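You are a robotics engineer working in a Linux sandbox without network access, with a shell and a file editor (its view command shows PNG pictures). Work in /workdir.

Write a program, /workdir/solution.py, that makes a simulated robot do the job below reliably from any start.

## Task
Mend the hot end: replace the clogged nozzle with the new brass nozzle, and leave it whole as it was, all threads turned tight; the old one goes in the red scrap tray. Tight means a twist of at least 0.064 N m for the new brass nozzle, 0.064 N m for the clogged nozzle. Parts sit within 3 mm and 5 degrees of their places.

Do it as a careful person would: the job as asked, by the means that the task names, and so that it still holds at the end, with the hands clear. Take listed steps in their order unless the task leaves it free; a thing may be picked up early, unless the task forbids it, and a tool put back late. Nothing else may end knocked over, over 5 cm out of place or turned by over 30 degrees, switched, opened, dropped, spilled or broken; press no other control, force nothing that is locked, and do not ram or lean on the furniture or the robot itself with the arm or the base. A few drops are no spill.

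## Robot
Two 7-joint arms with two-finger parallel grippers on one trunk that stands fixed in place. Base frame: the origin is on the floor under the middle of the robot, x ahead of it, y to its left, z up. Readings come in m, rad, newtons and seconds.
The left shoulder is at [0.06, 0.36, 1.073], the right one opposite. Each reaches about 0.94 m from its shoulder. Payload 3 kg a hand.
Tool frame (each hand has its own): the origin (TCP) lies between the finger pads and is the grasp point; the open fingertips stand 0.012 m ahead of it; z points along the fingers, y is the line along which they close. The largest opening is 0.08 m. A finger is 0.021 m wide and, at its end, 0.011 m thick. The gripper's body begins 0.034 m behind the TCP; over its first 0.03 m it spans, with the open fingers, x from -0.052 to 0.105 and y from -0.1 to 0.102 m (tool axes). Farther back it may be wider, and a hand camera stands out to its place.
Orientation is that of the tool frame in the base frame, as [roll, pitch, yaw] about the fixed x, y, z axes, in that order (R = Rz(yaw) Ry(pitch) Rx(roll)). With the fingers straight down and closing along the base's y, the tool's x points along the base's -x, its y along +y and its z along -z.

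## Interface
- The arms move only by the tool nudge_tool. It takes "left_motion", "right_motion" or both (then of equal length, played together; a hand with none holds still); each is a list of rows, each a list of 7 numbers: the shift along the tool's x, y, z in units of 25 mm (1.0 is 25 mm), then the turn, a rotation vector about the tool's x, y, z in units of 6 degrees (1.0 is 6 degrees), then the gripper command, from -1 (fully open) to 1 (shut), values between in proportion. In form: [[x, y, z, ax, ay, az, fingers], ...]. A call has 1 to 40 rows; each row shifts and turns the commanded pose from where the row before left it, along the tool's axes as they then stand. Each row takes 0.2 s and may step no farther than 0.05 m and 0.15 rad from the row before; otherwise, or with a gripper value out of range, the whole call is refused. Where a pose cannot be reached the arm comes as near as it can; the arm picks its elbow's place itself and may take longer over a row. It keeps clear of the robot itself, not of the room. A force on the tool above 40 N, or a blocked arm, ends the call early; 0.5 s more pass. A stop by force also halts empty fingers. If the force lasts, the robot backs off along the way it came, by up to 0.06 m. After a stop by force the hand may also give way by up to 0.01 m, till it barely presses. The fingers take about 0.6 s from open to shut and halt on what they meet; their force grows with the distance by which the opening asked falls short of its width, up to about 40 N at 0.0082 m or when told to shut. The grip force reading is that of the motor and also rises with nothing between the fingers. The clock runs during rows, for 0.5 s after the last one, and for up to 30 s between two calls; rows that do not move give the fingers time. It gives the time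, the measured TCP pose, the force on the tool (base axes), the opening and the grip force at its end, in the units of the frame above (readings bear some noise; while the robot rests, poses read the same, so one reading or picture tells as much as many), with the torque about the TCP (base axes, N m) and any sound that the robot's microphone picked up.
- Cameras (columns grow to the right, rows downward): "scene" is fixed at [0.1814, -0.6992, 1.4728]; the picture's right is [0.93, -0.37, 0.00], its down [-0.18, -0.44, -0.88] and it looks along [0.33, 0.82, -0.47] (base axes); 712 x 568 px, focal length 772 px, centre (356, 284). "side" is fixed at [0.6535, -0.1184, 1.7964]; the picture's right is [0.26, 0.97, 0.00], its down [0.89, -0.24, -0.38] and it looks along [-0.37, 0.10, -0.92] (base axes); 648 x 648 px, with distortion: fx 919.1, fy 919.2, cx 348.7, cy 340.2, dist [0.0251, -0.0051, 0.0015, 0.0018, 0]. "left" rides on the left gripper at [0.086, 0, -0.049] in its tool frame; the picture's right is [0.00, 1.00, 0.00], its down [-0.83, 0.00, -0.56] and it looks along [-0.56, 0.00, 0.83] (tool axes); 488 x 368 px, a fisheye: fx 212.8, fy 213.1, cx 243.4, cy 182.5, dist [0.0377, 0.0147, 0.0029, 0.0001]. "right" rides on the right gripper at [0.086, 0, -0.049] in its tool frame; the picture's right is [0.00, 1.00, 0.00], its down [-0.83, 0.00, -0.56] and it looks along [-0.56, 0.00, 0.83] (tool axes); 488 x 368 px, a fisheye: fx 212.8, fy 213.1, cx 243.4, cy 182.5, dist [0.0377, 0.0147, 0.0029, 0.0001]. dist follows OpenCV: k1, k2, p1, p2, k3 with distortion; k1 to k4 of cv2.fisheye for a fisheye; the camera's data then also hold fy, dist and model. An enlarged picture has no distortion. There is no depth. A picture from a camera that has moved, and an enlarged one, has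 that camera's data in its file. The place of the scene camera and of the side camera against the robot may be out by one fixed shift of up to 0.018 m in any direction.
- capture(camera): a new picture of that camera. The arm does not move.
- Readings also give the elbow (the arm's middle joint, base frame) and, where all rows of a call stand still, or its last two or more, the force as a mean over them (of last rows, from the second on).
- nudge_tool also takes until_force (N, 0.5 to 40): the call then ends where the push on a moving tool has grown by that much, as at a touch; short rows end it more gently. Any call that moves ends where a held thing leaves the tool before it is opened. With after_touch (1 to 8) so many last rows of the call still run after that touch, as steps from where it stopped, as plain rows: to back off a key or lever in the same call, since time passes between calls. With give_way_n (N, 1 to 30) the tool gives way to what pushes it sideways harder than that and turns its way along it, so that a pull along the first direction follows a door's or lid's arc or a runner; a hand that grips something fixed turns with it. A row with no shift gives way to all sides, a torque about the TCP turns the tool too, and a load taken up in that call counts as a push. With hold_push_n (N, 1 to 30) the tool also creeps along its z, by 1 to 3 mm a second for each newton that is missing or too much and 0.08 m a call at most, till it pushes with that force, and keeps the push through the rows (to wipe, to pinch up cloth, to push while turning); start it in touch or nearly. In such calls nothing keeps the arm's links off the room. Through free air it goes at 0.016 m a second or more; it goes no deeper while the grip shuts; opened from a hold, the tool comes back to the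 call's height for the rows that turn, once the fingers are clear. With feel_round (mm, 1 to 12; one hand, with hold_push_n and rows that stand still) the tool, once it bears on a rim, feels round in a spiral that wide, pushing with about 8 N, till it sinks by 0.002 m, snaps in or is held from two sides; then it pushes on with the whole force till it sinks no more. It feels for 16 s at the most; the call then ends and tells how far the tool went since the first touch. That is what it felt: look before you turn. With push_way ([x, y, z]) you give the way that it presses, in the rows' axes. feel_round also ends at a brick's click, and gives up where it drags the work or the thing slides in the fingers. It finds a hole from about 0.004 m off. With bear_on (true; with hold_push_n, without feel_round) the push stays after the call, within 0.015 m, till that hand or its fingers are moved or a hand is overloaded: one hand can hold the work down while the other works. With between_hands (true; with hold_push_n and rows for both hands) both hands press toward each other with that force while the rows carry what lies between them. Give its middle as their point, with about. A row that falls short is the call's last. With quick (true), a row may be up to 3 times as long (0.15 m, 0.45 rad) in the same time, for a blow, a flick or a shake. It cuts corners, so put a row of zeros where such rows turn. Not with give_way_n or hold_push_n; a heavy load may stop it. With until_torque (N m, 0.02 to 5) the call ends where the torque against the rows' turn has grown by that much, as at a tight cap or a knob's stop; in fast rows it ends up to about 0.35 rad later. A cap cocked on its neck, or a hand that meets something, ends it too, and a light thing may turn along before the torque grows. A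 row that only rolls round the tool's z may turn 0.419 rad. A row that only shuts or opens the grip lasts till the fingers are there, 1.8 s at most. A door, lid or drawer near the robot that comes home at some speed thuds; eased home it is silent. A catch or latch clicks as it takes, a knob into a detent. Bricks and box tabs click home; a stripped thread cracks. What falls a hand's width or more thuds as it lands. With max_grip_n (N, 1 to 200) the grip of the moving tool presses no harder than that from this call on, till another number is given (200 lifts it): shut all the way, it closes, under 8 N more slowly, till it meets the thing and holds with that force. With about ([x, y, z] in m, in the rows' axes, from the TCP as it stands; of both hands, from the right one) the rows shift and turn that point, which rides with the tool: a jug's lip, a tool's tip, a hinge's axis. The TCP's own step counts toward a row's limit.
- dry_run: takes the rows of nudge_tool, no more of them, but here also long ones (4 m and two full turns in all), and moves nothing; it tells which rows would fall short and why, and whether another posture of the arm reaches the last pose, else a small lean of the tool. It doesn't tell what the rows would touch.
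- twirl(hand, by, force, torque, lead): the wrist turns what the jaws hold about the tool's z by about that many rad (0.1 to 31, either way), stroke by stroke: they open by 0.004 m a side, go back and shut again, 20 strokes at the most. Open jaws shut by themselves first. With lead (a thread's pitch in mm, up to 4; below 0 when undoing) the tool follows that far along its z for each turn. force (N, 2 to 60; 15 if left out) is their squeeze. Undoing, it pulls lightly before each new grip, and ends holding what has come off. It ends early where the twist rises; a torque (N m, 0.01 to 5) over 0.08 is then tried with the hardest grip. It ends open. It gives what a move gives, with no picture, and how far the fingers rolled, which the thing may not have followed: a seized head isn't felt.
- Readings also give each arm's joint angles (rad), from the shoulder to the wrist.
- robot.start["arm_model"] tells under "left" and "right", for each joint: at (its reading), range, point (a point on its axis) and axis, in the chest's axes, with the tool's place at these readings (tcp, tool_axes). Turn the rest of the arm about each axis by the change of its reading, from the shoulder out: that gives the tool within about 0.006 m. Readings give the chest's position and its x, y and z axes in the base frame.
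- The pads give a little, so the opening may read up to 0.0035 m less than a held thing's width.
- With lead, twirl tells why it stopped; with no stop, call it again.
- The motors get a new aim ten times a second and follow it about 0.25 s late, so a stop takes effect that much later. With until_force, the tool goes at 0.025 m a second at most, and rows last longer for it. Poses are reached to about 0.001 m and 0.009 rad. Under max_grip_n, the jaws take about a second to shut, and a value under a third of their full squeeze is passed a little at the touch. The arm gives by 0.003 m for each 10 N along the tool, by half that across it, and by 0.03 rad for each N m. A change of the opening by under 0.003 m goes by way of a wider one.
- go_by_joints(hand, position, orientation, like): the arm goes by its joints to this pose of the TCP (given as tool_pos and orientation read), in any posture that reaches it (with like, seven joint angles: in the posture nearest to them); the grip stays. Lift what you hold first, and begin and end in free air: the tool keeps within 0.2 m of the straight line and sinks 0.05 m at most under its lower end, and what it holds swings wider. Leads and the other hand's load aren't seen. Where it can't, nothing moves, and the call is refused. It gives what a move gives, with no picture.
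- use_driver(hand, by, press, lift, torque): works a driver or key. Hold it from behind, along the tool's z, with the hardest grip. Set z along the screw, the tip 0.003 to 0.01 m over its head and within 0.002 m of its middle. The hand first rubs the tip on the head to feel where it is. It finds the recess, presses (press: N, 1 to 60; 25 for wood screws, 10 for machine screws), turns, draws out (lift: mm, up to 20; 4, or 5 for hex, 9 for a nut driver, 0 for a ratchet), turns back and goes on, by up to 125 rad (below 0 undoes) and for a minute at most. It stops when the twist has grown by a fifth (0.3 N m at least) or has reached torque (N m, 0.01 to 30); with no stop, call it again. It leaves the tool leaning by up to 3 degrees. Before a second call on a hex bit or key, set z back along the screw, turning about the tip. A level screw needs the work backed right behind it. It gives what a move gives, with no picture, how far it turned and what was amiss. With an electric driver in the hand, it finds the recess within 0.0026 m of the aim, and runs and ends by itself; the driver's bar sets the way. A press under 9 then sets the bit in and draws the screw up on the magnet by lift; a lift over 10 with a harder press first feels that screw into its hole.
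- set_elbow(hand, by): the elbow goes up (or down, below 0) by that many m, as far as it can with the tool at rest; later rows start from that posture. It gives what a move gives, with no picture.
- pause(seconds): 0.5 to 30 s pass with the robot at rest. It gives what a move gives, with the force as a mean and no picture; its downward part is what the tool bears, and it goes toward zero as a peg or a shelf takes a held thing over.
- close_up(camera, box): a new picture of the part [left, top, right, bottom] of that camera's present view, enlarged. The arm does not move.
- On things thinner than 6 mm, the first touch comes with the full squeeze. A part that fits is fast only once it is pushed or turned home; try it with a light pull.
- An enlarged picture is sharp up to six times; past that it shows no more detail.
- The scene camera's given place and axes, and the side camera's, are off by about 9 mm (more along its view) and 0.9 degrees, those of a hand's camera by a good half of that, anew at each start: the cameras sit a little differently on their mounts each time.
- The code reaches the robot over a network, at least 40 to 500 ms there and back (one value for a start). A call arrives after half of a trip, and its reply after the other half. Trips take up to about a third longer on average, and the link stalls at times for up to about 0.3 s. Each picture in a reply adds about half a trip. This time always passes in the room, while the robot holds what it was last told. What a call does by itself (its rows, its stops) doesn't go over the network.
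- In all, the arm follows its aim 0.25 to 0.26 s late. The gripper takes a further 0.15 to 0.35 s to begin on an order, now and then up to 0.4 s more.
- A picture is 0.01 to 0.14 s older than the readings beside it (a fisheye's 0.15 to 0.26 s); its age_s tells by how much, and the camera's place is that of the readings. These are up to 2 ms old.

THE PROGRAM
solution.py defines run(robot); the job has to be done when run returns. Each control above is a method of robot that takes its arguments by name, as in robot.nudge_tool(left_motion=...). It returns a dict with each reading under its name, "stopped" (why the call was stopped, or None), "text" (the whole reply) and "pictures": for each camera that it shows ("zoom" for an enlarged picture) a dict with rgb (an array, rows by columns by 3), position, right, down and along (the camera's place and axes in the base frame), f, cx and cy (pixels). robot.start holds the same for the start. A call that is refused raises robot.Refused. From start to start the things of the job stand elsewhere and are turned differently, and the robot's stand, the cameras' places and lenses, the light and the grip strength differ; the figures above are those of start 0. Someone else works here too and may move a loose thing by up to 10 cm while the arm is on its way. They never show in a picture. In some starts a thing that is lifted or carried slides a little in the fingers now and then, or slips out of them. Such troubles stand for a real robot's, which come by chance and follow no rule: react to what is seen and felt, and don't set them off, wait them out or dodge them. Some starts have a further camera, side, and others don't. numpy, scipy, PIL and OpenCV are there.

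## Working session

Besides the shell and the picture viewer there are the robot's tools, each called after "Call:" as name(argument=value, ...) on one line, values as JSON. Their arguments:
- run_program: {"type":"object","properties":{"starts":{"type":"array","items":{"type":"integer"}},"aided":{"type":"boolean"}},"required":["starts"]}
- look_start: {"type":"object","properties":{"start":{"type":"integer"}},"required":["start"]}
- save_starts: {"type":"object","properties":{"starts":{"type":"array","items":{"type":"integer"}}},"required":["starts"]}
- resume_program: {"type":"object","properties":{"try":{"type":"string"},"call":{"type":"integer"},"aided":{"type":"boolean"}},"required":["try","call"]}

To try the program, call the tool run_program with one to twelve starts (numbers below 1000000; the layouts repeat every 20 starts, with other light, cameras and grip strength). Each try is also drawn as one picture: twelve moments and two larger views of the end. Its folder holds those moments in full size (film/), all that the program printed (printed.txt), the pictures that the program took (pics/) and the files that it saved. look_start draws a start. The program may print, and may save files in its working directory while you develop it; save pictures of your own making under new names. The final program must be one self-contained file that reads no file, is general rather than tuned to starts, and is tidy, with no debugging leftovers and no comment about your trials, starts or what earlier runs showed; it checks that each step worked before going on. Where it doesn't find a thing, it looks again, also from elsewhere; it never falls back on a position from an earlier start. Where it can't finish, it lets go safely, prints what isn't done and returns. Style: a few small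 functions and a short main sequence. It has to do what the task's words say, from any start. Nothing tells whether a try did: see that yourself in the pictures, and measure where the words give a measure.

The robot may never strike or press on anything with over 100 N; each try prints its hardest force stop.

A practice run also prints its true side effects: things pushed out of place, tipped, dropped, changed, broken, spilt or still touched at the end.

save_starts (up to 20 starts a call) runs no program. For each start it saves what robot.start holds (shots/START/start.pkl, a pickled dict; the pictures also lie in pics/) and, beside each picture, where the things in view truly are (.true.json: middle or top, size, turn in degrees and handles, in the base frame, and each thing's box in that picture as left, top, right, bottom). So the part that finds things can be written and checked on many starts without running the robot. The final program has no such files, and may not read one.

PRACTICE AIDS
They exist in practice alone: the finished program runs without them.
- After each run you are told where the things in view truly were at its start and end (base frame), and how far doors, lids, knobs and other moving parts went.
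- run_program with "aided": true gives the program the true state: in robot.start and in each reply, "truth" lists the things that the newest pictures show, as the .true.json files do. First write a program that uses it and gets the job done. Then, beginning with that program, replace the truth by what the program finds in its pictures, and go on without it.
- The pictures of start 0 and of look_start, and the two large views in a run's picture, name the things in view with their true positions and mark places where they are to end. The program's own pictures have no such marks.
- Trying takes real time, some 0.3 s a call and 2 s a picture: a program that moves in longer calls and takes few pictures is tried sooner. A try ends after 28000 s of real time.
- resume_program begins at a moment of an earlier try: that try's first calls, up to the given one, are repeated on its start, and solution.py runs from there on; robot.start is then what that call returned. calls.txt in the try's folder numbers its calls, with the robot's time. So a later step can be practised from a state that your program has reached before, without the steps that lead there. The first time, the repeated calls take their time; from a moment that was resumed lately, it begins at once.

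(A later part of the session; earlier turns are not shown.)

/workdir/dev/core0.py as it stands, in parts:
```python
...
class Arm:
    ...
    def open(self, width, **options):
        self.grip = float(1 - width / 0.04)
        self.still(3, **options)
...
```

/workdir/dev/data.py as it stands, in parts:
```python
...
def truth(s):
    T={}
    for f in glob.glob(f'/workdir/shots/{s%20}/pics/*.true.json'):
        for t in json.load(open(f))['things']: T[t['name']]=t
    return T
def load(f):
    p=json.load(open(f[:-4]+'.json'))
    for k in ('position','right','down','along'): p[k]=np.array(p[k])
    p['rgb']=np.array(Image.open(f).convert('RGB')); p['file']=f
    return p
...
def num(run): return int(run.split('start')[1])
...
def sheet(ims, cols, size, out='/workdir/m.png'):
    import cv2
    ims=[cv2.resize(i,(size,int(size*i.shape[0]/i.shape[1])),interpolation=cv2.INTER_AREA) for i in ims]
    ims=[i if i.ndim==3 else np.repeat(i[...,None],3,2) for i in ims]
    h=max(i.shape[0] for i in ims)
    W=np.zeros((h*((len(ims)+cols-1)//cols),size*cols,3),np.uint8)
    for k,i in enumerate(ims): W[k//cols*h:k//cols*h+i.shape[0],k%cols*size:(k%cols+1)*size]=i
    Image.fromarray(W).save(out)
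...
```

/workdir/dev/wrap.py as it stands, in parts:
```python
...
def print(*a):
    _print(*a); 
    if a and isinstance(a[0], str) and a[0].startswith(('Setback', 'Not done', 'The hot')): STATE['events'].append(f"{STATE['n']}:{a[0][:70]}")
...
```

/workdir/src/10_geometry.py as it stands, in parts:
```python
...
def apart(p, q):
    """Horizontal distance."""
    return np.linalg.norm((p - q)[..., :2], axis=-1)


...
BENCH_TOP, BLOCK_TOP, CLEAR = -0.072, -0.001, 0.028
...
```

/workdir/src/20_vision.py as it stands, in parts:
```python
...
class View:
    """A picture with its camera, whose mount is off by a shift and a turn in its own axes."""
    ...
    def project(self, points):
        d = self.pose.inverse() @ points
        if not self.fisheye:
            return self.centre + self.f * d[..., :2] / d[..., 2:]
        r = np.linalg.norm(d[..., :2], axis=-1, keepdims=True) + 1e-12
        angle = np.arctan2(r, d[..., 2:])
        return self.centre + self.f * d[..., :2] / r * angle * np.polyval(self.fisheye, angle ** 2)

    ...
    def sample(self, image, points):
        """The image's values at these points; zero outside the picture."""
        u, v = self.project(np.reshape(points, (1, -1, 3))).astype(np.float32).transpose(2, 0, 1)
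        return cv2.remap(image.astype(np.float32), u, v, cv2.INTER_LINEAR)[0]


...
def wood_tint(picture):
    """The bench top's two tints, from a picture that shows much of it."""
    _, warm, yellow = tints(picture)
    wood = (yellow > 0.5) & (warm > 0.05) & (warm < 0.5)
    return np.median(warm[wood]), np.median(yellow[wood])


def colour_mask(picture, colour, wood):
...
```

Call:
run_program(starts=[110,111,112,113,114,115,116,117,118,119,120,124])

```text
start 110: the program ran to its end; ended at 473 s after 158 calls; force stops 0; side effects: none; picture: runs/029_start110/film.png
truly, at the start (base frame, m): new brass nozzle middle [0.239, 0.089, 0.913], turned 162.0 degrees; silicone sock middle [0.335, 0.06, 0.972], turned -90.0 degrees; clogged nozzle middle [0.335, 0.06, 0.976], turned -90.0 degrees; scrap top [0.41, 0.143, 0.904], turned 105.0 degrees; sponge middle [0.56, 0.375, 0.916]; sanding block middle [0.535, 0.265, 0.914], turned -18.0 degrees; filament end middle [0.5, 0.435, 0.901], turned -90.0 degrees; printed test pin middle [0.67, 0.235, 0.925], turned -90.0 degrees; printed fit gauge middle [0.7, 0.3, 0.914], turned -70.0 degrees; printed box cover middle [0.54, 0.14, 0.907], turned -99.0 degrees; bed glue tin middle [0.72, 0.41, 0.91], turned -114.0 degrees; red scrap tray middle [0.41, 0.143, 0.911], turned 105.0 degrees; spare build plate middle [0.59, 0.54, 0.902], turned -83.0 degrees; peeled brim middle [0.635, 0.126, 0.9], turned 40.0 degrees; nozzle holder middle [0.325, 0.195, 0.907], turned -90.0 degrees; felt dauber middle [0.735, 0.5, 0.935], turned -90.0 degrees
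truly, at the end (base frame, m): new brass nozzle middle [0.335, 0.06, 0.976], turned 176.0 degrees; silicone sock middle [0.335, 0.06, 0.972], turned -90.0 degrees; clogged nozzle middle [0.413, 0.145, 0.917], turned 16.0 degrees; scrap top [0.41, 0.143, 0.904], turned 105.0 degrees; filament end middle [0.5, 0.435, 0.901], turned -90.0 degrees; spare build plate middle [0.59, 0.54, 0.902], turned -83.0 degrees; sponge middle [0.56, 0.375, 0.916]
The hot end is mended.

start 111: the program ran to its end; ended at 509 s after 169 calls; force stops 0; side effects: none; picture: runs/029_start111/film.png
truly, at the start (base frame, m): new brass nozzle middle [0.285, 0.078, 0.913], turned -78.0 degrees; silicone sock middle [0.335, 0.01, 0.972], turned -90.0 degrees; clogged nozzle middle [0.335, 0.01, 0.976], turned -90.0 degrees; scrap top [0.353, -0.087, 0.904], turned -85.0 degrees; printed test pin middle [0.67, 0.185, 0.925], turned -90.0 degrees; sponge middle [0.56, 0.325, 0.916]; sanding block middle [0.535, 0.215, 0.914], turned -18.0 degrees; printed fit gauge middle [0.7, 0.25, 0.914], turned -70.0 degrees; bed glue tin middle [0.72, 0.36, 0.91], turned -114.0 degrees; sample tray middle [0.76, -0.09, 0.914], turned -90.0 degrees; filament end middle [0.5, 0.385, 0.901], turned -90.0 degrees; printed box cover middle [0.54, 0.09, 0.907], turned -99.0 degrees; peeled brim middle [0.635, 0.076, 0.9], turned 40.0 degrees; glue tin lid middle [0.79, 0.3, 0.904], turned -90.0 degrees; felt dauber middle [0.735, 0.45, 0.935], turned -90.0 degrees; soaking tub middle [0.81, 0.13, 0.938], turned -90.0 degrees
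truly, at the end (base frame, m): new brass nozzle middle [0.335, 0.01, 0.976], turned 80.0 degrees; silicone sock middle [0.335, 0.01, 0.972], turned -90.0 degrees; clogged nozzle middle [0.354, -0.087, 0.917], turned -88.0 degrees; scrap top [0.353, -0.087, 0.904], turned -85.0 degrees; spare build plate middle [0.59, 0.49, 0.902], turned -83.0 degrees
Setback: the new brass nozzle has moved
The hot end is mended.

start 112: the program ran to its end; ended at 534 s after 172 calls; force stops 0; side effects: none; picture: runs/029_start112/film.png
truly, at the start (base frame, m): new brass nozzle middle [0.219, 0.017, 0.913], turned -179.0 degrees; silicone sock middle [0.285, -0.04, 0.972], turned -90.0 degrees; clogged nozzle middle [0.285, -0.04, 0.976], turned -90.0 degrees; scrap top [0.368, -0.026, 0.904], turned 74.0 degrees; printed fit gauge middle [0.65, 0.2, 0.914], turned -70.0 degrees; bed glue tin middle [0.67, 0.31, 0.91], turned -114.0 degrees; sponge middle [0.51, 0.275, 0.916]; printed test pin middle [0.62, 0.135, 0.925], turned -90.0 degrees; felt dauber middle [0.685, 0.4, 0.935], turned -90.0 degrees; glue tin lid middle [0.74, 0.25, 0.904], turned -90.0 degrees; sanding block middle [0.485, 0.165, 0.914], turned -18.0 degrees; sample tray middle [0.71, -0.14, 0.914], turned -90.0 degrees; red scrap tray middle [0.368, -0.026, 0.911], turned 74.0 degrees; filament end middle [0.45, 0.335, 0.901], turned -90.0 degrees; spare build plate middle [0.54, 0.44, 0.902], turned -83.0 degrees; printed box cover middle [0.49, 0.04, 0.907], turned -99.0 degrees
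truly, at the end (base frame, m): new brass nozzle middle [0.285, -0.04, 0.976], turned -133.0 degrees; silicone sock middle [0.285, -0.04, 0.972], turned -90.0 degrees; clogged nozzle middle [0.369, -0.026, 0.917], turned -101.0 degrees; scrap top [0.368, -0.025, 0.904], turned 74.0 degrees; spare build plate middle [0.54, 0.44, 0.902], turned -83.0 degrees
Setback: the silicone sock has moved
The hot end is mended.

start 113: the program ran to its end; ended at 473 s after 154 calls; force stops 0; side effects: none; picture: runs/029_start113/film.png
truly, at the start (base frame, m): new brass nozzle middle [0.425, -0.107, 0.913], turned -151.0 degrees; silicone sock middle [0.335, -0.09, 0.972], turned -90.0 degrees; clogged nozzle middle [0.335, -0.09, 0.976], turned -90.0 degrees; scrap top [0.412, 0.012, 0.904], turned 100.0 degrees; sanding block middle [0.535, 0.115, 0.914], turned -18.0 degrees; sponge middle [0.56, 0.225, 0.916]; red scrap tray middle [0.412, 0.012, 0.911], turned 100.0 degrees; printed box cover middle [0.54, -0.01, 0.907], turned -99.0 degrees; nozzle holder middle [0.325, 0.045, 0.907], turned -90.0 degrees; printed test pin middle [0.67, 0.085, 0.925], turned -90.0 degrees; filament end middle [0.5, 0.285, 0.901], turned -90.0 degrees; printed fit gauge middle [0.7, 0.15, 0.914], turned -70.0 degrees; peeled brim middle [0.635, -0.024, 0.9], turned 40.0 degrees
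truly, at the end (base frame, m): new brass nozzle middle [0.335, -0.09, 0.976], turned -134.0 degrees; silicone sock middle [0.335, -0.09, 0.972], turned -90.0 degrees; clogged nozzle middle [0.414, 0.014, 0.917], turned -162.0 degrees; scrap top [0.412, 0.012, 0.904], turned 100.0 degrees
The hot end is mended.

start 114: the program ran to its end; ended at 507 s after 145 calls; force stops 0; side effects: none; picture: runs/029_start114/film.png
truly, at the start (base frame, m): new brass nozzle middle [0.477, 0.008, 0.913], turned 126.0 degrees; silicone sock middle [0.335, 0.01, 0.972], turned -90.0 degrees; clogged nozzle middle [0.335, 0.01, 0.976], turned -90.0 degrees; scrap top [0.407, -0.039, 0.904], turned -95.0 degrees; sanding block middle [0.535, 0.215, 0.914], turned -18.0 degrees; sponge middle [0.56, 0.325, 0.916]; red scrap tray middle [0.407, -0.039, 0.911], turned -95.0 degrees; sample tray middle [0.76, -0.09, 0.914], turned -90.0 degrees; filament end middle [0.5, 0.385, 0.901], turned -90.0 degrees; nozzle holder middle [0.325, 0.145, 0.907], turned -90.0 degrees; printed box cover middle [0.54, 0.09, 0.907], turned -99.0 degrees; printed test pin middle [0.67, 0.185, 0.925], turned -90.0 degrees; peeled brim middle [0.635, 0.076, 0.9], turned 40.0 degrees; printed fit gauge middle [0.7, 0.25, 0.914], turned -70.0 degrees; sample gear middle [0.86, -0.14, 0.91], turned -90.0 degrees; bed glue tin middle [0.72, 0.36, 0.91], turned -114.0 degrees
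truly, at the end (base frame, m): new brass nozzle middle [0.335, 0.01, 0.976], turned 52.0 degrees; silicone sock middle [0.335, 0.01, 0.972], turned -90.0 degrees; clogged nozzle middle [0.408, -0.039, 0.917], turned -24.0 degrees; scrap top [0.407, -0.039, 0.904], turned -95.0 degrees; spare build plate middle [0.59, 0.49, 0.902], turned -83.0 degrees; filament end middle [0.5, 0.385, 0.901], turned -90.0 degrees
The hot end is mended.

start 115: the program ran to its end; ended at 531 s after 160 calls; force stops 0; side effects: none; picture: runs/029_start115/film.png
truly, at the start (base frame, m): new brass nozzle middle [0.342, 0.28, 0.913], turned 140.0 degrees; silicone sock middle [0.385, 0.06, 0.972], turned -90.0 degrees; clogged nozzle middle [0.385, 0.06, 0.976], turned -90.0 degrees; scrap top [0.473, 0.084, 0.904], turned -4.0 degrees; nozzle holder middle [0.375, 0.195, 0.907], turned -90.0 degrees; sanding block middle [0.585, 0.265, 0.914], turned -18.0 degrees; sponge middle [0.61, 0.375, 0.916]; filament end middle [0.55, 0.435, 0.901], turned -90.0 degrees; sample tray middle [0.81, -0.04, 0.914], turned -90.0 degrees; red scrap tray middle [0.473, 0.084, 0.911], turned -4.0 degrees; printed box cover middle [0.59, 0.14, 0.907], turned -99.0 degrees; peeled brim middle [0.685, 0.126, 0.9], turned 40.0 degrees
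truly, at the end (base frame, m): new brass nozzle middle [0.385, 0.06, 0.976], turned 142.0 degrees; silicone sock middle [0.385, 0.06, 0.972], turned -90.0 degrees; clogged nozzle middle [0.473, 0.085, 0.917], turned -12.0 degrees; scrap top [0.473, 0.084, 0.904], turned -4.0 degrees; filament end middle [0.55, 0.435, 0.901], turned -90.0 degrees; spare build plate middle [0.64, 0.54, 0.902], turned -83.0 degrees
Setback: the silicone sock slipped out of the fingers
The hot end is mended.

start 116: the program ran to its end; ended at 516 s after 149 calls; force stops 0; side effects: none; picture: runs/029_start116/film.png
truly, at the start (base frame, m): new brass nozzle middle [0.534, 0.048, 0.913], turned -37.0 degrees; silicone sock middle [0.485, -0.04, 0.972], turned -90.0 degrees; clogged nozzle middle [0.485, -0.04, 0.976], turned -90.0 degrees; scrap top [0.554, -0.1, 0.904], turned -108.0 degrees; nozzle holder middle [0.475, 0.095, 0.907], turned -90.0 degrees; sanding block middle [0.685, 0.165, 0.914], turned -18.0 degrees; printed box cover middle [0.69, 0.04, 0.907], turned -99.0 degrees; red scrap tray middle [0.554, -0.1, 0.911], turned -108.0 degrees; sponge middle [0.71, 0.275, 0.916]; filament end middle [0.649, 0.335, 0.901], turned -90.0 degrees; printed test pin middle [0.82, 0.135, 0.925], turned -90.0 degrees; peeled brim middle [0.785, 0.026, 0.9], turned 40.0 degrees; printed fit gauge middle [0.85, 0.2, 0.914], turned -70.0 degrees
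truly, at the end (base frame, m): new brass nozzle middle [0.485, -0.04, 0.976], turned 132.0 degrees; silicone sock middle [0.485, -0.04, 0.972], turned -90.0 degrees; clogged nozzle middle [0.556, -0.1, 0.917], turned -37.0 degrees; scrap top [0.554, -0.1, 0.904], turned -108.0 degrees
The hot end is mended.

start 117: the program ran to its end; ended at 484 s after 153 calls; force stops 0; side effects: none; picture: runs/029_start117/film.png
truly, at the start (base frame, m): new brass nozzle middle [0.263, 0.043, 0.913], turned 71.0 degrees; silicone sock middle [0.335, 0.01, 0.972], turned -90.0 degrees; clogged nozzle middle [0.335, 0.01, 0.976], turned -90.0 degrees; scrap top [0.317, -0.081, 0.904], turned 171.0 degrees; sponge middle [0.56, 0.325, 0.916]; sanding block middle [0.535, 0.215, 0.914], turned -18.0 degrees; printed fit gauge middle [0.7, 0.25, 0.914], turned -70.0 degrees; printed test pin middle [0.67, 0.185, 0.925], turned -90.0 degrees; filament end middle [0.5, 0.385, 0.901], turned -90.0 degrees; bed glue tin middle [0.72, 0.36, 0.91], turned -114.0 degrees; felt dauber middle [0.735, 0.45, 0.935], turned -90.0 degrees; spare build plate middle [0.59, 0.49, 0.902], turned -83.0 degrees; glue tin lid middle [0.79, 0.3, 0.904], turned -90.0 degrees; printed box cover middle [0.54, 0.09, 0.907], turned -99.0 degrees; peeled brim middle [0.635, 0.076, 0.9], turned 40.0 degrees; soaking tub middle [0.81, 0.13, 0.938], turned -90.0 degrees
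truly, at the end (base frame, m): new brass nozzle middle [0.335, 0.01, 0.976], turned 14.0 degrees; silicone sock middle [0.335, 0.01, 0.972], turned -90.0 degrees; clogged nozzle middle [0.317, -0.081, 0.917], turned 106.0 degrees; scrap top [0.317, -0.081, 0.904], turned 171.0 degrees; spare build plate middle [0.59, 0.49, 0.902], turned -83.0 degrees; filament end middle [0.5, 0.385, 0.901], turned -90.0 degrees
The hot end is mended.

start 118: the program ran to its end; ended at 311 s after 220 calls; force stops 0; side effects: he sock on the floor; picture: runs/029_start118/film.png
truly, at the start (base frame, m): new brass nozzle middle [0.459, 0.128, 0.913], turned 4.0 degrees; silicone sock middle [0.385, 0.06, 0.972], turned -90.0 degrees; clogged nozzle middle [0.385, 0.06, 0.976], turned -90.0 degrees; scrap top [0.471, 0.011, 0.904], turned 47.0 degrees; sanding block middle [0.585, 0.265, 0.914], turned -18.0 degrees; sponge middle [0.61, 0.375, 0.916]; printed box cover middle [0.59, 0.14, 0.907], turned -99.0 degrees; nozzle holder middle [0.375, 0.195, 0.907], turned -90.0 degrees; printed test pin middle [0.72, 0.235, 0.925], turned -90.0 degrees; red scrap tray middle [0.471, 0.011, 0.911], turned 47.0 degrees; peeled brim middle [0.685, 0.126, 0.9], turned 40.0 degrees; printed fit gauge middle [0.75, 0.3, 0.914], turned -70.0 degrees; bed glue tin middle [0.77, 0.41, 0.91], turned -114.0 degrees; spare build plate middle [0.64, 0.54, 0.902], turned -83.0 degrees; soaking tub middle [0.86, 0.18, 0.938], turned -90.0 degrees; glue tin lid middle [0.84, 0.35, 0.904], turned -90.0 degrees
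truly, at the end (base frame, m): new brass nozzle middle [0.459, 0.128, 0.913], turned 4.0 degrees; silicone sock middle [0.061, 0.288, 0.012], turned 107.0 degrees; clogged nozzle middle [0.385, 0.06, 0.976], turned -90.0 degrees; scrap top [0.471, 0.011, 0.904], turned 47.0 degrees; filament end middle [0.55, 0.435, 0.901], turned -90.0 degrees; spare build plate middle [0.64, 0.54, 0.902], turned -83.0 degrees
Setback: the silicone sock slipped out of the fingers
Setback: the silicone sock is nowhere to be seen
Setback: the silicone sock is nowhere to be seen
Setback: the silicone sock is nowhere to be seen
Setback: the silicone sock is nowhere to be seen
Setback: the silicone sock is nowhere to be seen
Setback: the silicone sock is nowhere to be seen
Setback: the silicone sock is nowhere to be seen
Setback: the silicone sock is nowhere to be seen
Setback: the silicone sock is nowhere to be seen
Not done: take sock off, unscrew old nozzle, scrap old nozzle, screw in new nozzle, put sock back

start 119: the program ran to its end; ended at 476 s after 158 calls; force stops 0; side effects: none; picture: runs/029_start119/film.png
truly, at the start (base frame, m): new brass nozzle middle [0.456, 0.026, 0.919], turned -85.0 degrees; silicone sock middle [0.435, 0.06, 0.972], turned -90.0 degrees; clogged nozzle middle [0.435, 0.06, 0.976], turned -90.0 degrees; scrap top [0.435, -0.09, 0.904], turned -90.0 degrees; red scrap tray middle [0.435, -0.09, 0.911], turned -90.0 degrees; nozzle holder middle [0.425, 0.195, 0.907], turned -90.0 degrees; sanding block middle [0.635, 0.265, 0.914], turned -18.0 degrees; sponge middle [0.66, 0.375, 0.916]; filament end middle [0.6, 0.435, 0.901], turned -90.0 degrees; printed box cover middle [0.64, 0.14, 0.907], turned -99.0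 degrees; printed test pin middle [0.77, 0.235, 0.925], turned -90.0 degrees
truly, at the end (base frame, m): new brass nozzle middle [0.435, 0.06, 0.976], turned -110.0 degrees; silicone sock middle [0.435, 0.06, 0.972], turned -89.0 degrees; clogged nozzle middle [0.436, -0.09, 0.917], turned -82.0 degrees; scrap top [0.435, -0.09, 0.904], turned -90.0 degrees
Setback: the silicone sock has moved
The hot end is mended.

start 120: the program ran to its end; ended at 487 s after 151 calls; force stops 0; side effects: none; picture: runs/029_start120/film.png
truly, at the start (base frame, m): new brass nozzle middle [0.41, -0.084, 0.913], turned -115.0 degrees; silicone sock middle [0.485, 0.01, 0.972], turned -90.0 degrees; clogged nozzle middle [0.485, 0.01, 0.976], turned -90.0 degrees; scrap top [0.485, -0.14, 0.904], turned -90.0 degrees; sanding block middle [0.685, 0.215, 0.914], turned -18.0 degrees; sponge middle [0.71, 0.325, 0.916]; printed box cover middle [0.69, 0.09, 0.907], turned -99.0 degrees; nozzle holder middle [0.475, 0.145, 0.907], turned -90.0 degrees; printed test pin middle [0.82, 0.185, 0.925], turned -90.0 degrees; peeled brim middle [0.785, 0.076, 0.9], turned 40.0 degrees; printed fit gauge middle [0.85, 0.25, 0.914], turned -70.0 degrees; red scrap tray middle [0.485, -0.14, 0.911], turned -90.0 degrees; bed glue tin middle [0.87, 0.36, 0.91], turned -114.0 degrees; spare build plate middle [0.74, 0.49, 0.902], turned -83.0 degrees; soaking tub middle [0.96, 0.13, 0.938], turned -90.0 degrees; glue tin lid middle [0.94, 0.3, 0.904], turned -90.0 degrees
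truly, at the end (base frame, m): new brass nozzle middle [0.485, 0.01, 0.976], turned -111.0 degrees; silicone sock middle [0.485, 0.01, 0.972], turned -90.0 degrees; clogged nozzle middle [0.485, -0.138, 0.917], turned -179.0 degrees; scrap top [0.485, -0.139, 0.904], turned -90.0 degrees
The hot end is mended.

start 124: the program ran to its end; ended at 472 s after 153 calls; force stops 0; side effects: none; picture: runs/029_start124/film.png
truly, at the start (base frame, m): new brass nozzle middle [0.422, 0.087, 0.913], turned 173.0 degrees; silicone sock middle [0.485, -0.04, 0.972], turned -90.0 degrees; clogged nozzle middle [0.485, -0.04, 0.976], turned -90.0 degrees; scrap top [0.485, -0.19, 0.904], turned -90.0 degrees; red scrap tray middle [0.485, -0.19, 0.911], turned -90.0 degrees; sponge middle [0.71, 0.275, 0.916]; sanding block middle [0.685, 0.165, 0.914], turned -18.0 degrees; printed test pin middle [0.82, 0.135, 0.925], turned -90.0 degrees; nozzle holder middle [0.475, 0.095, 0.907], turned -90.0 degrees; printed box cover middle [0.69, 0.04, 0.907], turned -99.0 degrees; printed fit gauge middle [0.85, 0.2, 0.914], turned -70.0 degrees; spare build plate middle [0.74, 0.44, 0.902], turned -83.0 degrees; bed glue tin middle [0.87, 0.31, 0.91], turned -114.0 degrees; sample tray middle [0.91, -0.14, 0.914], turned -90.0 degrees; felt dauber middle [0.885, 0.4, 0.935], turned -90.0 degrees; peeled brim middle [0.785, 0.026, 0.9], turned 40.0 degrees
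truly, at the end (base frame, m): new brass nozzle middle [0.485, -0.04, 0.976], turned 157.0 degrees; silicone sock middle [0.485, -0.04, 0.972], turned -90.0 degrees; clogged nozzle middle [0.486, -0.189, 0.917], turned -83.0 degrees; scrap top [0.485, -0.19, 0.904], turned -90.0 degrees
The hot end is mended.
```

```bash
cd /workdir; cp solution.py good_029.py; sed -n 30,58p runs/029_start118/calls.txt | tr '\n' ';'; ls runs/029_start118/pics | grep png | sed -n 15,40p | tr '\n' ' '; ls runs/029_start118/film; cat dev/lib.py | head -60; cat dev/drop.py
```

```text
30 52.5 s close_up;31 56.0 s nudge_tool;32 56.4 s close_up;33 60.7 s nudge_tool;34 61.1 s capture;35 62.0 s dry_run;36 63.9 s nudge_tool;37 66.2 s nudge_tool;38 67.7 s nudge_tool;39 68.1 s close_up;40 70.5 s nudge_tool;41 72.0 s nudge_tool;42 73.6 s nudge_tool;43 74.0 s close_up;44 76.6 s nudge_tool;45 77.0 s dry_run;46 79.0 s nudge_tool;47 81.7 s nudge_tool;48 84.0 s nudge_tool;49 84.5 s capture;50 86.2 s nudge_tool;51 86.6 s capture;52 87.2 s close_up;53 87.9 s close_up;54 90.4 s nudge_tool;55 90.8 s capture;56 91.4 s close_up;57 95.0 s nudge_tool;58 95.4 s capture;025_zoom.png 027_zoom.png 030_zoom.png 032_zoom.png 035_zoom.png 037_zoom.png 040_zoom.png 042_left.png 049_zoom.png 054_zoom.png 061_left.png 064_left.png 065_zoom.png 066_zoom.png 069_left.png 070_zoom.png 072_left.png 073_zoom.png 075_zoom.png 076_zoom.png 078_left.png 080_zoom.png 082_left.png 085_left.png 087_left.png 088_zoom.png 00_0s.png
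01_18s.png
02_40s.png
03_68s.png
04_85s.png
05_102s.png
06_123s.png
07_151s.png
08_180s.png
09_225s.png
10_269s.png
11_311s.png
import glob
exec(''.join(open(f).read() for f in sorted(glob.glob('/workdir/src/[12]*.py'))))
DBG=[]

# ======== development: let parts fall mid-carry
RNG, PLAN = None, None
_travel = Bench.travel
def _dropping(self, goal):
    global RNG, PLAN
    arm = self.arm
    if RNG is None:
        RNG = np.random.default_rng(int(abs(arm.robot.start['left_tool_pos'][0] * 1e4 + arm.robot.start['right_tool_pos'][1] * 1e7)) + SALT)
        PLAN = list(DROPS)
    if arm.held and PLAN and arm.held.name == PLAN[0].name and apart(goal.p, arm.pose.p) > 0.04:
        PLAN.pop(0)
        t = RNG.uniform(0.1, 0.9); start = arm.pose
        lean = RNG.uniform(*LEAN)
        _travel(self, Pose(at_height(start.p + t * (goal.p - start.p), self.table + 0.125), fingers_down(yaw_of(start.R), lean)))
        part = arm.held; arm.fingers(0.04); _print('DROPPED', part.name, t, lean)
        raise Setback(f'test drop of {part.name}')
    return _travel(self, goal)
Bench.travel = _dropping
SALT, LEAN = 1, (-0.1, 0.1)
DROPS = [SOCK, OLD, NEW, SOCK]
```

View /workdir/runs/029_start118/film.png

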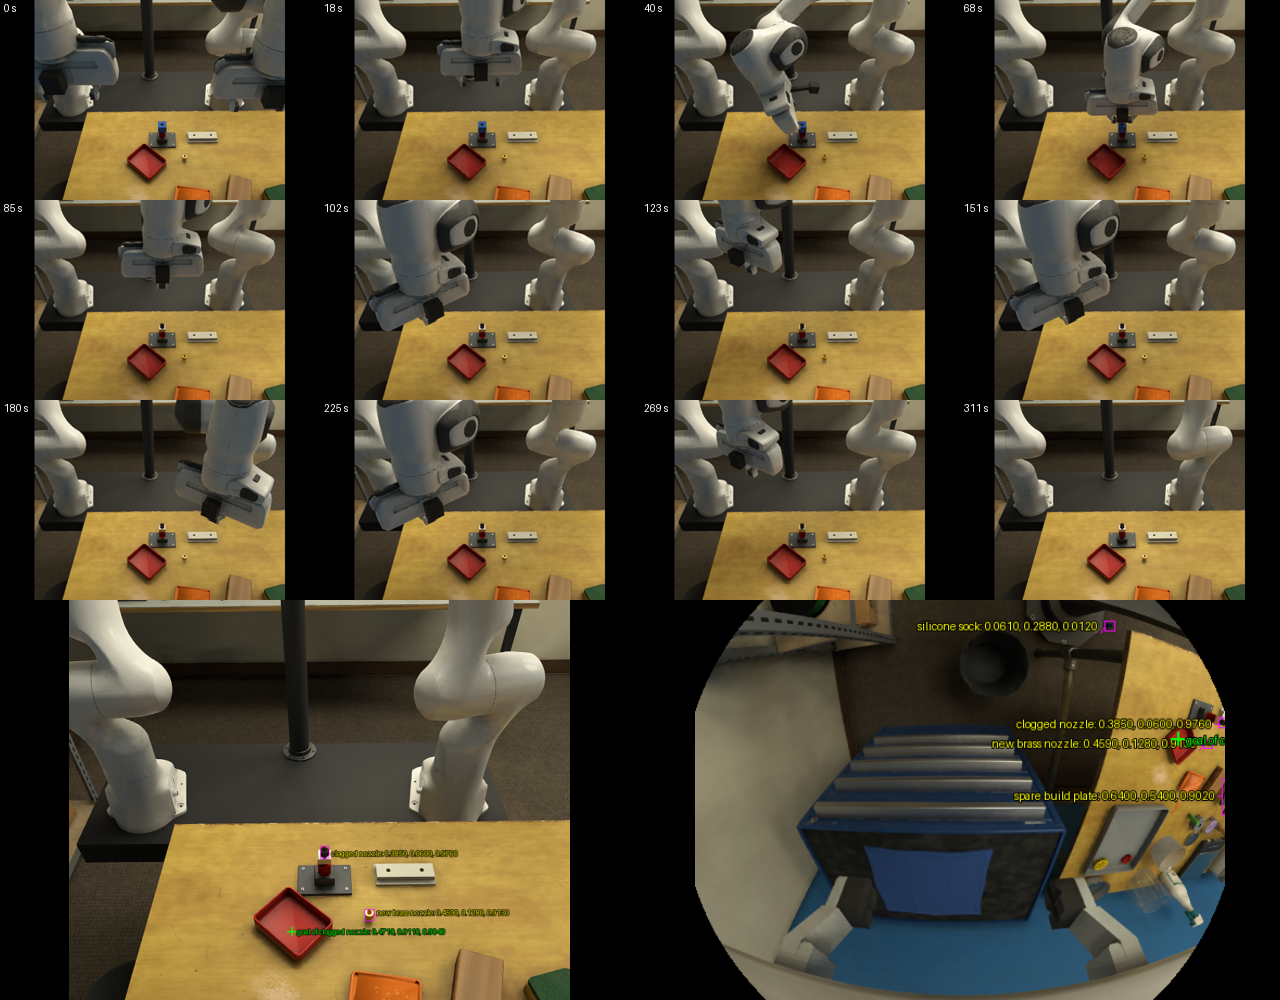

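```bash
cd /workdir/dev; python3 - <<'E'
import json,numpy as np,cv2
for n in ('042_left','061_left'):
    d=json.load(open(f'../runs/029_start118/pics/{n}.json')); print(n,d['position'],d['along'])
ims=[cv2.imread(f'../runs/029_start118/pics/{n}.png') for n in ('042_left','061_left')]
cv2.imwrite('../m.png',cv2.resize(np.hstack(ims),None,fx=1.4,fy=1.4))
E
grep -a -h -B3 "Setback: the .* slipped" ../runs/02[0-7]_*/printed.txt | grep -a -v "^--" | sed -E "s/ +/ /g; s/ nudge//" | cut -c1-210 | head -70
```

```text
042_left [0.2981, 0.0593, 1.2005] [0.5627, 0.0011, -0.8267]
061_left [0.2974, 0.0595, 1.1981] [0.5647, 0.0004, -0.8253]
 64 215.4 twirl [0.435 0.0589 0.9961] yaw -84 lean 0 w 0.0126 {'by': -31, 'force': 25, 'lead': -1.0} fingers rolled: -12.566 | strokes: 5 | stopped: it has come off its thread and is still held
 65 216.8 [0.4358 0.0584 1.0229] yaw -84 lean 0 w 0.0126 hold [ 0.5 0. 10. ] true [0.6 0.2 9.9] tilt 1 
 66 222.0 [ 0.4373 -0.0258 1.0276] yaw 119 lean 0 w 0.0001 hold [ 0.5 0. 10. ] true [-29.4 34.6 120.5] tilt 90 heard: thud | stopped in row 23 (right hand): the held thing left the tool
Setback: the clogged nozzle slipped out of the fingers
267 598.9 [0.4349 0.0601 1.1997] yaw 0 lean 0 w 0.0384 
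Not done: scrap old nozzle
 
EVENTS 66:Setback: the clogged nozzle slipped out of the fingers ; 78:Setback: the hand finds no room around the clogged nozzle ; 90:Setback: the hand finds no room around the clogged nozzle ; 102:Setback: the 
132 416.8 [ 0.5486 -0.0391 0.9175] yaw 164 lean 0 w 0.0255 {'max_grip_n': 30} 
134 419.1 [ 0.5479 -0.0389 1.0185] yaw 164 lean 0 w 0.0255 hold [-0.1 0. 6.4] true [0.1 0.1 5.5] tilt 0 
135 423.1 [ 0.4694 -0.0405 1.0185] yaw 49 lean 0 w 0.0 hold [-0.1 0. 6.4] true [ 36.3 -96. 106.6] tilt 0 stopped in row 18 (right hand): the held thing left the tool
Setback: the silicone sock slipped out of the fingers
166 463.8 [ 0.4354 -0.0395 1.2007] yaw 0 lean -0 w 0.0378 
The hot end is mended.
 
EVENTS 135:Setback: the silicone sock slipped out of the fingers ; 166:The hot end is mended.
153 329.2 [0.4118 0.1125 0.9165] yaw -77 lean -20 w 0.0124 {'max_grip_n': 30} 
154 331.4 [0.4126 0.1111 1.0158] yaw -77 lean -20 w 0.0124 hold [3.3 0. 9.1] true [ 3.6 -0.4 7. ] tilt 78 
155 333.7 [0.4244 0.0848 1.0243] yaw -35 lean -9 w 0.0 hold [3.3 0. 9.1] true [ 26.6 218.6 114.2] tilt 90 heard: thud | stopped in row 9 (right hand): the held thing left the tool
Setback: the new brass nozzle slipped out of the fingers
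Setback: it found no way there; nothing moved
Not done: screw in new nozzle, put sock back
 
EVENTS 49:Setback: test drop of silicone sock ; 71:Setback: test drop of clogged nozzle ; 135:Setback: test drop of new brass nozzle ; 155:Setback: the new brass nozzle slipped out of the fingers ; 162:Setback:
 [445] fit new brass nozzle q 0.40 [ 0.3147 -0.1897 0.9069] tilt 90 head 141 yaw 141.0 err [ 1.7 0.3 -0.1] (true tilt 90 yaw -129.0)
446 596.2 [ 0.3105 -0.1861 0.9145] yaw -39 lean -0 w 0.0126 {'max_grip_n': 30} 
448 599.9 [ 0.3108 -0.1856 1.0603] yaw -39 lean 0 w 0.0004 hold [-4.9 -0. 8.1] true [ -4.8 1. 153.3] tilt 90 heard: thud | stopped in row 11 (left hand): the held thing left the tool
Setback: the new brass nozzle slipped out of the fingers
646 954.4 [0.5053 0.0803 1.2 ] yaw 0 lean 0 w 0.0393 
Not done: scrap old nozzle, put sock back
 
EVENTS 51:Setback: test drop of silicone sock ; 73:Setback: test drop of clogged nozzle ; 110:Setback: the clogged nozzle is nowhere to be seen ; 147:Setback: the clogged nozzle is nowhere to be seen ; 184:Setb
 98 295.2 [0.2384 0.0885 0.9189] yaw -15 lean 0 w 0.0126 {'max_grip_n': 30} 
100 298.5 [0.2382 0.0883 1.021 ] yaw -15 lean -0 w 0.0126 hold [ 0.3 -0. 6.4] true [ 0.1 -0.3 6. ] tilt 0 
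101 301.3 [0.2456 0.0689 1.019 ] yaw 42 lean 7 w 0.0 hold [ 0.3 -0. 6.4] true [ 54.1 47.2 281.4] tilt 90 heard: thud, thud | stopped in row 11 (right hand): the held thing left the tool
Setback: the new brass nozzle slipped out of the fingers
374 755.0 [ 0.4208 -0.4614 1.3014] yaw 0 lean 0 w 0.0 
Not done: screw in new nozzle, put sock back
 
EVENTS 101:Setback: the new brass nozzle slipped out of the fingers ; 133:Setback: the new brass nozzle is nowhere to be seen ; 162:Setback: the new brass nozzle is nowhere to be seen ; 193:Setback: the new bra
115 309.0 [ 0.4506 -0.0985 1.0139] yaw -137 lean 0 w 0.0126 hold [ 0.2 -0. 6.6] true [-0.1 0.6 5.9] tilt 90 
116 313.9 [ 0.336 -0.0901 1.0291] yaw 0 lean 0 w 0.0126 hold [ 0.2 -0. 6.6] true [-0. 0.1 6.1] tilt 90 
119 320.5 [ 0.441 -0.1895 1.0127] yaw -135 lean 0 w 0.0 hold [ 0.2 -0. 6.6] true [ -0.4 -1.7 105.7] tilt 90 heard: thud | stopped in row 21 (left hand): the held thing left the tool
Setback: the new brass nozzle slipped out of the fingers
 [181] fit silicone sock q 0.92 [ 0.3352 -0.206 0.912 ] tilt 0 head -83 yaw 60.1 err [ 0.2 -0. -0. ] (true tilt 0 yaw -30.0)
182 551.5 [ 0.3355 -0.2064 0.919 ] yaw 60 lean 0 w 0.0259 {'max_grip_n': 30} 
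184 554.6 [ 0.334 -0.2064 1.0194] yaw 60 lean 0 w 0.0001 hold [0.1 0. 7.2] true [ -1.2 -1.1 107.4] tilt 0 stopped in row 8 (left hand): the held thing left the tool
Setback: the silicone sock slipped out of the fingers
220 624.3 [0.418 0.4623 1.3051] yaw 0 lean 0 w 0.0377 
The hot end is mended.
 
EVENTS 119:Setback: the new brass nozzle slipped out of the fingers ; 184:Setback: the silicone sock slipped out of the fingers ; 220:The hot end is mended.
 44 77.0 [0.4353 0.1102 0.9785] yaw 1 lean 0 w 0.0253 {'max_grip_n': 30} heard: pop
 46 79.3 [0.4356 0.1109 1.0187] yaw 1 lean 0 w 0.0253 hold [0.3 0. 6.2] true [-0.4 0.1 6.7] tilt 0 
 47 83.8 [0.5191 0.1107 1.0183] yaw -121 lean 0 w 0.0001 hold [0.3 0. 6.2] true [ 29.4 -40.8 105.4] tilt 90 stopped in row 19 (left hand): the held thing left the tool
Setback: the silicone sock slipped out of the fingers
313 720.6 [ 0.4397 -0.5579 1.3049] yaw -0 lean 0 w 0.0801 
Not done: screw in new nozzle, put sock back
 
EVENTS 47:Setback: the silicone sock slipped out of the fingers ; 122:Setback: the new brass nozzle is for the other arm to reach ; 143:Setback: the views of the sock disagree ; 164:Setback: the views of the so
```

View /workdir/m.png

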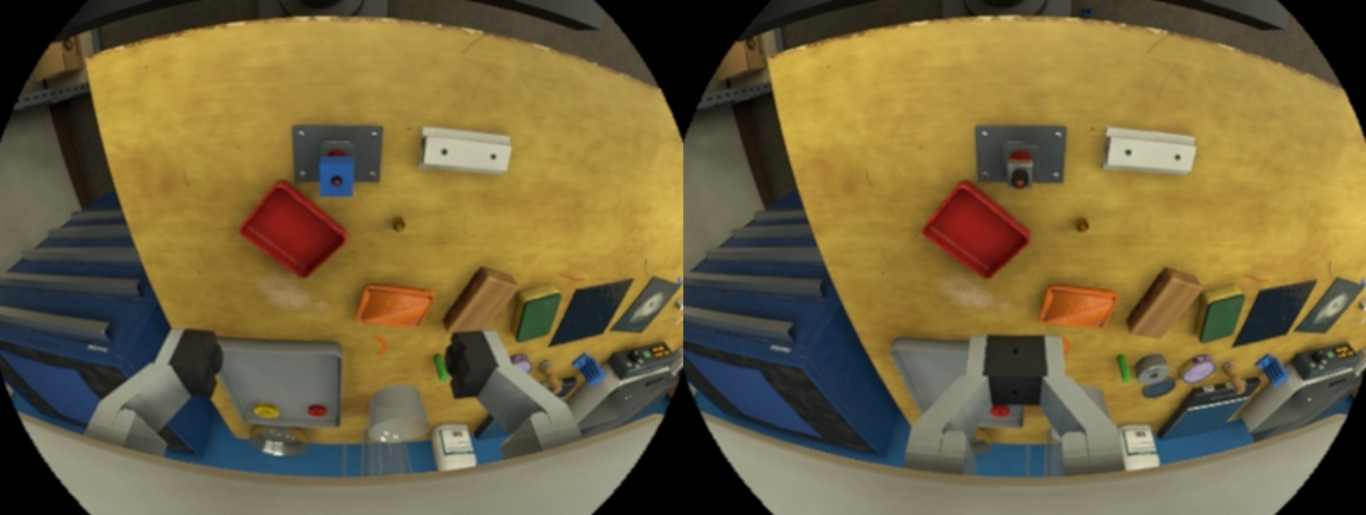

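```bash
cd /workdir/dev; cat data.py | head -40; ls ../shots | head -30 | tr '\n' ' '; ls ../shots/0 ../shots/0/pics
```

```text
import json, glob, numpy as np
from PIL import Image
def truth(s):
    T={}
    for f in glob.glob(f'/workdir/shots/{s%20}/pics/*.true.json'):
        for t in json.load(open(f))['things']: T[t['name']]=t
    return T
def load(f):
    p=json.load(open(f[:-4]+'.json'))
    for k in ('position','right','down','along'): p[k]=np.array(p[k])
    p['rgb']=np.array(Image.open(f).convert('RGB')); p['file']=f
    return p
def pics(run):
    return [load(f) for f in sorted(glob.glob(f'/workdir/runs/{run}/pics/*.png')) if '/000_' not in f]
RUNS=[f'016_start{s}' for s in (1,2,4,5,6,7,8,9,10,11,12,13)]+[f'012_start{s}' for s in (1,2,3,19)]
def num(run): return int(run.split('start')[1])
def tagged(run):
    ps=pics(run); ix=json.load(open(f'/workdir/runs/{run}/index.json'))
    for p,i in zip(ps,ix): p.update(i); p['run']=run
    return ps
RUNS2=[f'018_start{s}' for s in (0,9,13,16,18,5)]
def sheet(ims, cols, size, out='/workdir/m.png'):
    import cv2
    ims=[cv2.resize(i,(size,int(size*i.shape[0]/i.shape[1])),interpolation=cv2.INTER_AREA) for i in ims]
    ims=[i if i.ndim==3 else np.repeat(i[...,None],3,2) for i in ims]
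    h=max(i.shape[0] for i in ims)
    W=np.zeros((h*((len(ims)+cols-1)//cols),size*cols,3),np.uint8)
    for k,i in enumerate(ims): W[k//cols*h:k//cols*h+i.shape[0],k%cols*size:(k%cols+1)*size]=i
    Image.fromarray(W).save(out)
def indexed(run):
    ps=pics(run); ix=json.load(open(f'/workdir/runs/{run}/index.json'))
    for p,i in zip(ps,ix): p.update(i); p['run']=run
    return ps
0 1 10 11 12 13 14 15 16 17 18 19 2 3 4 5 6 7 8 9 ../shots/0:
pics
start.pkl

../shots/0/pics:
000_left.json
000_left.png
000_left.true.json
000_right.json
000_right.png
000_right.true.json
000_scene.json
000_scene.png
000_scene.true.json
000_side.json
000_side.png
000_side.true.json
```

```bash
cd /workdir/dev; cat > spots.py <<'E'
import sys
from data import *
from lib import *
def spots(view,seat,wood,shoulder,distance,w):
    ticks=np.arange(-40,41)*0.005
    points=np.stack([*np.meshgrid(ticks,ticks),np.full((81,81),BENCH_TOP)],axis=-1)+seat
    bare=(view.sample(colour_mask(view.picture,"wood",wood),points).reshape(81,81)>0.5).astype(np.uint8)
    room=0.005*cv2.distanceTransform(bare,cv2.DIST_L2,5)
    top=cv2.fillConvexPoly(np.zeros_like(bare),cv2.convexHull(cv2.findNonZero((room>0.01).astype(np.uint8))),1)
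    inward=0.005*cv2.distanceTransform(top,cv2.DIST_L2,5)
    base=-0.3*np.abs(apart(points,seat)-distance)-np.maximum(np.abs(apart(points,shoulder)-0.53)-0.14,0)
    out=[]
    for m in (np.minimum(room,0.06)+base, np.minimum(room,0.05)+w*np.minimum(inward,0.16)+base):
        k=m.argmax(); out.append((points.reshape(-1,3)[k],room.flat[k],inward.flat[k]))
    return out
ims=[]
for run in sorted(glob.glob('/workdir/runs/02[89]_*'))[:20]:
    run=run.split('/')[-1]; seat=np.array(truth(num(run))['silicone sock']['centre'])
    fs=[f for f in sorted(glob.glob(f'/workdir/runs/{run}/pics/*.png')) if '/000_' not in f]
    zooms=0
    for f in fs:
        if 'zoom' in f: zooms+=1
        elif zooms>=12: break
    p=load(f); side=1 if 'left' in f else -1
    v=View(p,np.zeros(6)); wood=wood_tint(p); im=p['rgb'].copy(); t=run
    for d in (0.115,0.145):
      for (pt,room,inw),c in zip(spots(v,seat,wood,np.array([0.06,0.36*side,1.07]),d,0.2),((255,0,255),(0,255,0))):
        cv2.circle(im,tuple(v.project(pt).astype(int).tolist()),9 if d<0.12 else 4,c,2); t+=f' | {(pt-seat)[:2].round(3)} room {room:.3f} in {min(inw,9):.2f}'
    print(t); ims.append(im[:250,90:400])
sheet(ims,5,300)
E
python3 spots.py
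```

```text
028_start100 | [0.115 0.   ] room 0.060 in 0.18 | [0.115 0.   ] room 0.060 in 0.18 | [ 0.11  -0.095] room 0.061 in 0.23 | [ 0.1   -0.105] room 0.050 in 0.22
028_start101 | [0.115 0.   ] room 0.067 in 0.19 | [0.115 0.   ] room 0.067 in 0.19 | [ 0.105 -0.1  ] room 0.061 in 0.24 | [ 0.105 -0.1  ] room 0.061 in 0.24
028_start102 | [0.115 0.   ] room 0.065 in 0.18 | [0.115 0.   ] room 0.065 in 0.18 | [ 0.1   -0.105] room 0.069 in 0.23 | [ 0.1   -0.105] room 0.069 in 0.23
028_start103 | [0.115 0.   ] room 0.061 in 0.24 | [0.115 0.   ] room 0.061 in 0.24 | [ 0.105 -0.1  ] room 0.059 in 0.23 | [ 0.1   -0.105] room 0.055 in 0.23
028_start104 | [0.115 0.   ] room 0.065 in 0.24 | [0.115 0.   ] room 0.065 in 0.24 | [ 0.105 -0.1  ] room 0.060 in 0.23 | [ 0.105 -0.1  ] room 0.060 in 0.23
028_start105 | [0.115 0.   ] room 0.060 in 0.19 | [0.115 0.   ] room 0.060 in 0.19 | [0.1   0.105] room 0.079 in 0.10 | [ 0.1   -0.105] room 0.051 in 0.23
028_start106 | [0.115 0.   ] room 0.065 in 0.18 | [0.115 0.   ] room 0.065 in 0.18 | [ 0.105 -0.1  ] room 0.062 in 0.24 | [ 0.1   -0.105] room 0.055 in 0.23
028_start107 | [0.115 0.   ] room 0.065 in 0.18 | [0.115 0.   ] room 0.065 in 0.18 | [0.105 0.1  ] room 0.071 in 0.10 | [ 0.105 -0.1  ] room 0.058 in 0.23
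028_start108 | [-0.065 -0.095] room 0.064 in 0.06 | [ 0.055 -0.11 ] room 0.050 in 0.19 | [0.105 0.1  ] room 0.072 in 0.10 | [ 0.065 -0.13 ] room 0.053 in 0.19
028_start109 | [ 0.01  -0.115] room 0.065 in 0.14 | [ 0.035 -0.11 ] room 0.053 in 0.17 | [0.1   0.105] room 0.063 in 0.10 | [ 0.065 -0.13 ] room 0.053 in 0.20
029_start110 | [ 0.    -0.115] room 0.075 in 0.13 | [ 0.065 -0.095] room 0.068 in 0.20 | [ 0.105 -0.1  ] room 0.062 in 0.24 | [ 0.105 -0.1  ] room 0.062 in 0.24
029_start111 | [0.115 0.   ] room 0.068 in 0.19 | [0.115 0.   ] room 0.068 in 0.19 | [0.105 0.1  ] room 0.069 in 0.10 | [ 0.145 -0.005] room 0.050 in 0.19
029_start112 | [0.07 0.13] room 0.060 in 0.20 | [0.06 0.12] room 0.050 in 0.19 | [0.07 0.13] room 0.060 in 0.20 | [ 0.105 -0.1  ] room 0.050 in 0.23
029_start113 | [ 0.    -0.115] room 0.075 in 0.13 | [ 0.065 -0.095] room 0.065 in 0.20 | [ 0.    -0.145] room 0.105 in 0.13 | [ 0.105 -0.1  ] room 0.070 in 0.24
029_start114 | [0.095 0.065] room 0.063 in 0.14 | [0.105 0.05 ] room 0.050 in 0.15 | [0.105 0.1  ] room 0.073 in 0.10 | [ 0.05  -0.155] room 0.050 in 0.19
029_start115 | [ 0.    -0.115] room 0.070 in 0.14 | [ 0.065 -0.095] room 0.067 in 0.20 | [ 0.    -0.145] room 0.100 in 0.14 | [ 0.1   -0.105] room 0.062 in 0.24
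029_start116 | [-0.065 -0.095] room 0.061 in 0.06 | [0.11  0.035] room 0.051 in 0.24 | [-0.065 -0.13 ] room 0.070 in 0.06 | [0.105 0.09 ] room 0.050 in 0.23
029_start117 | [0.115 0.   ] room 0.060 in 0.18 | [0.115 0.   ] room 0.060 in 0.18 | [0.105 0.1  ] room 0.075 in 0.11 | [ 0.105 -0.1  ] room 0.058 in 0.24
029_start118 | [-0.035 -0.11 ] room 0.060 in 0.10 | [0.055 0.12 ] room 0.050 in 0.19 | [ 0.    -0.145] room 0.067 in 0.14 | [0.065 0.13 ] room 0.060 in 0.20
029_start119 | [0.115 0.   ] room 0.064 in 0.18 | [0.115 0.   ] room 0.064 in 0.18 | [0.105 0.1  ] room 0.066 in 0.10 | [ 0.1   -0.105] room 0.060 in 0.24
```

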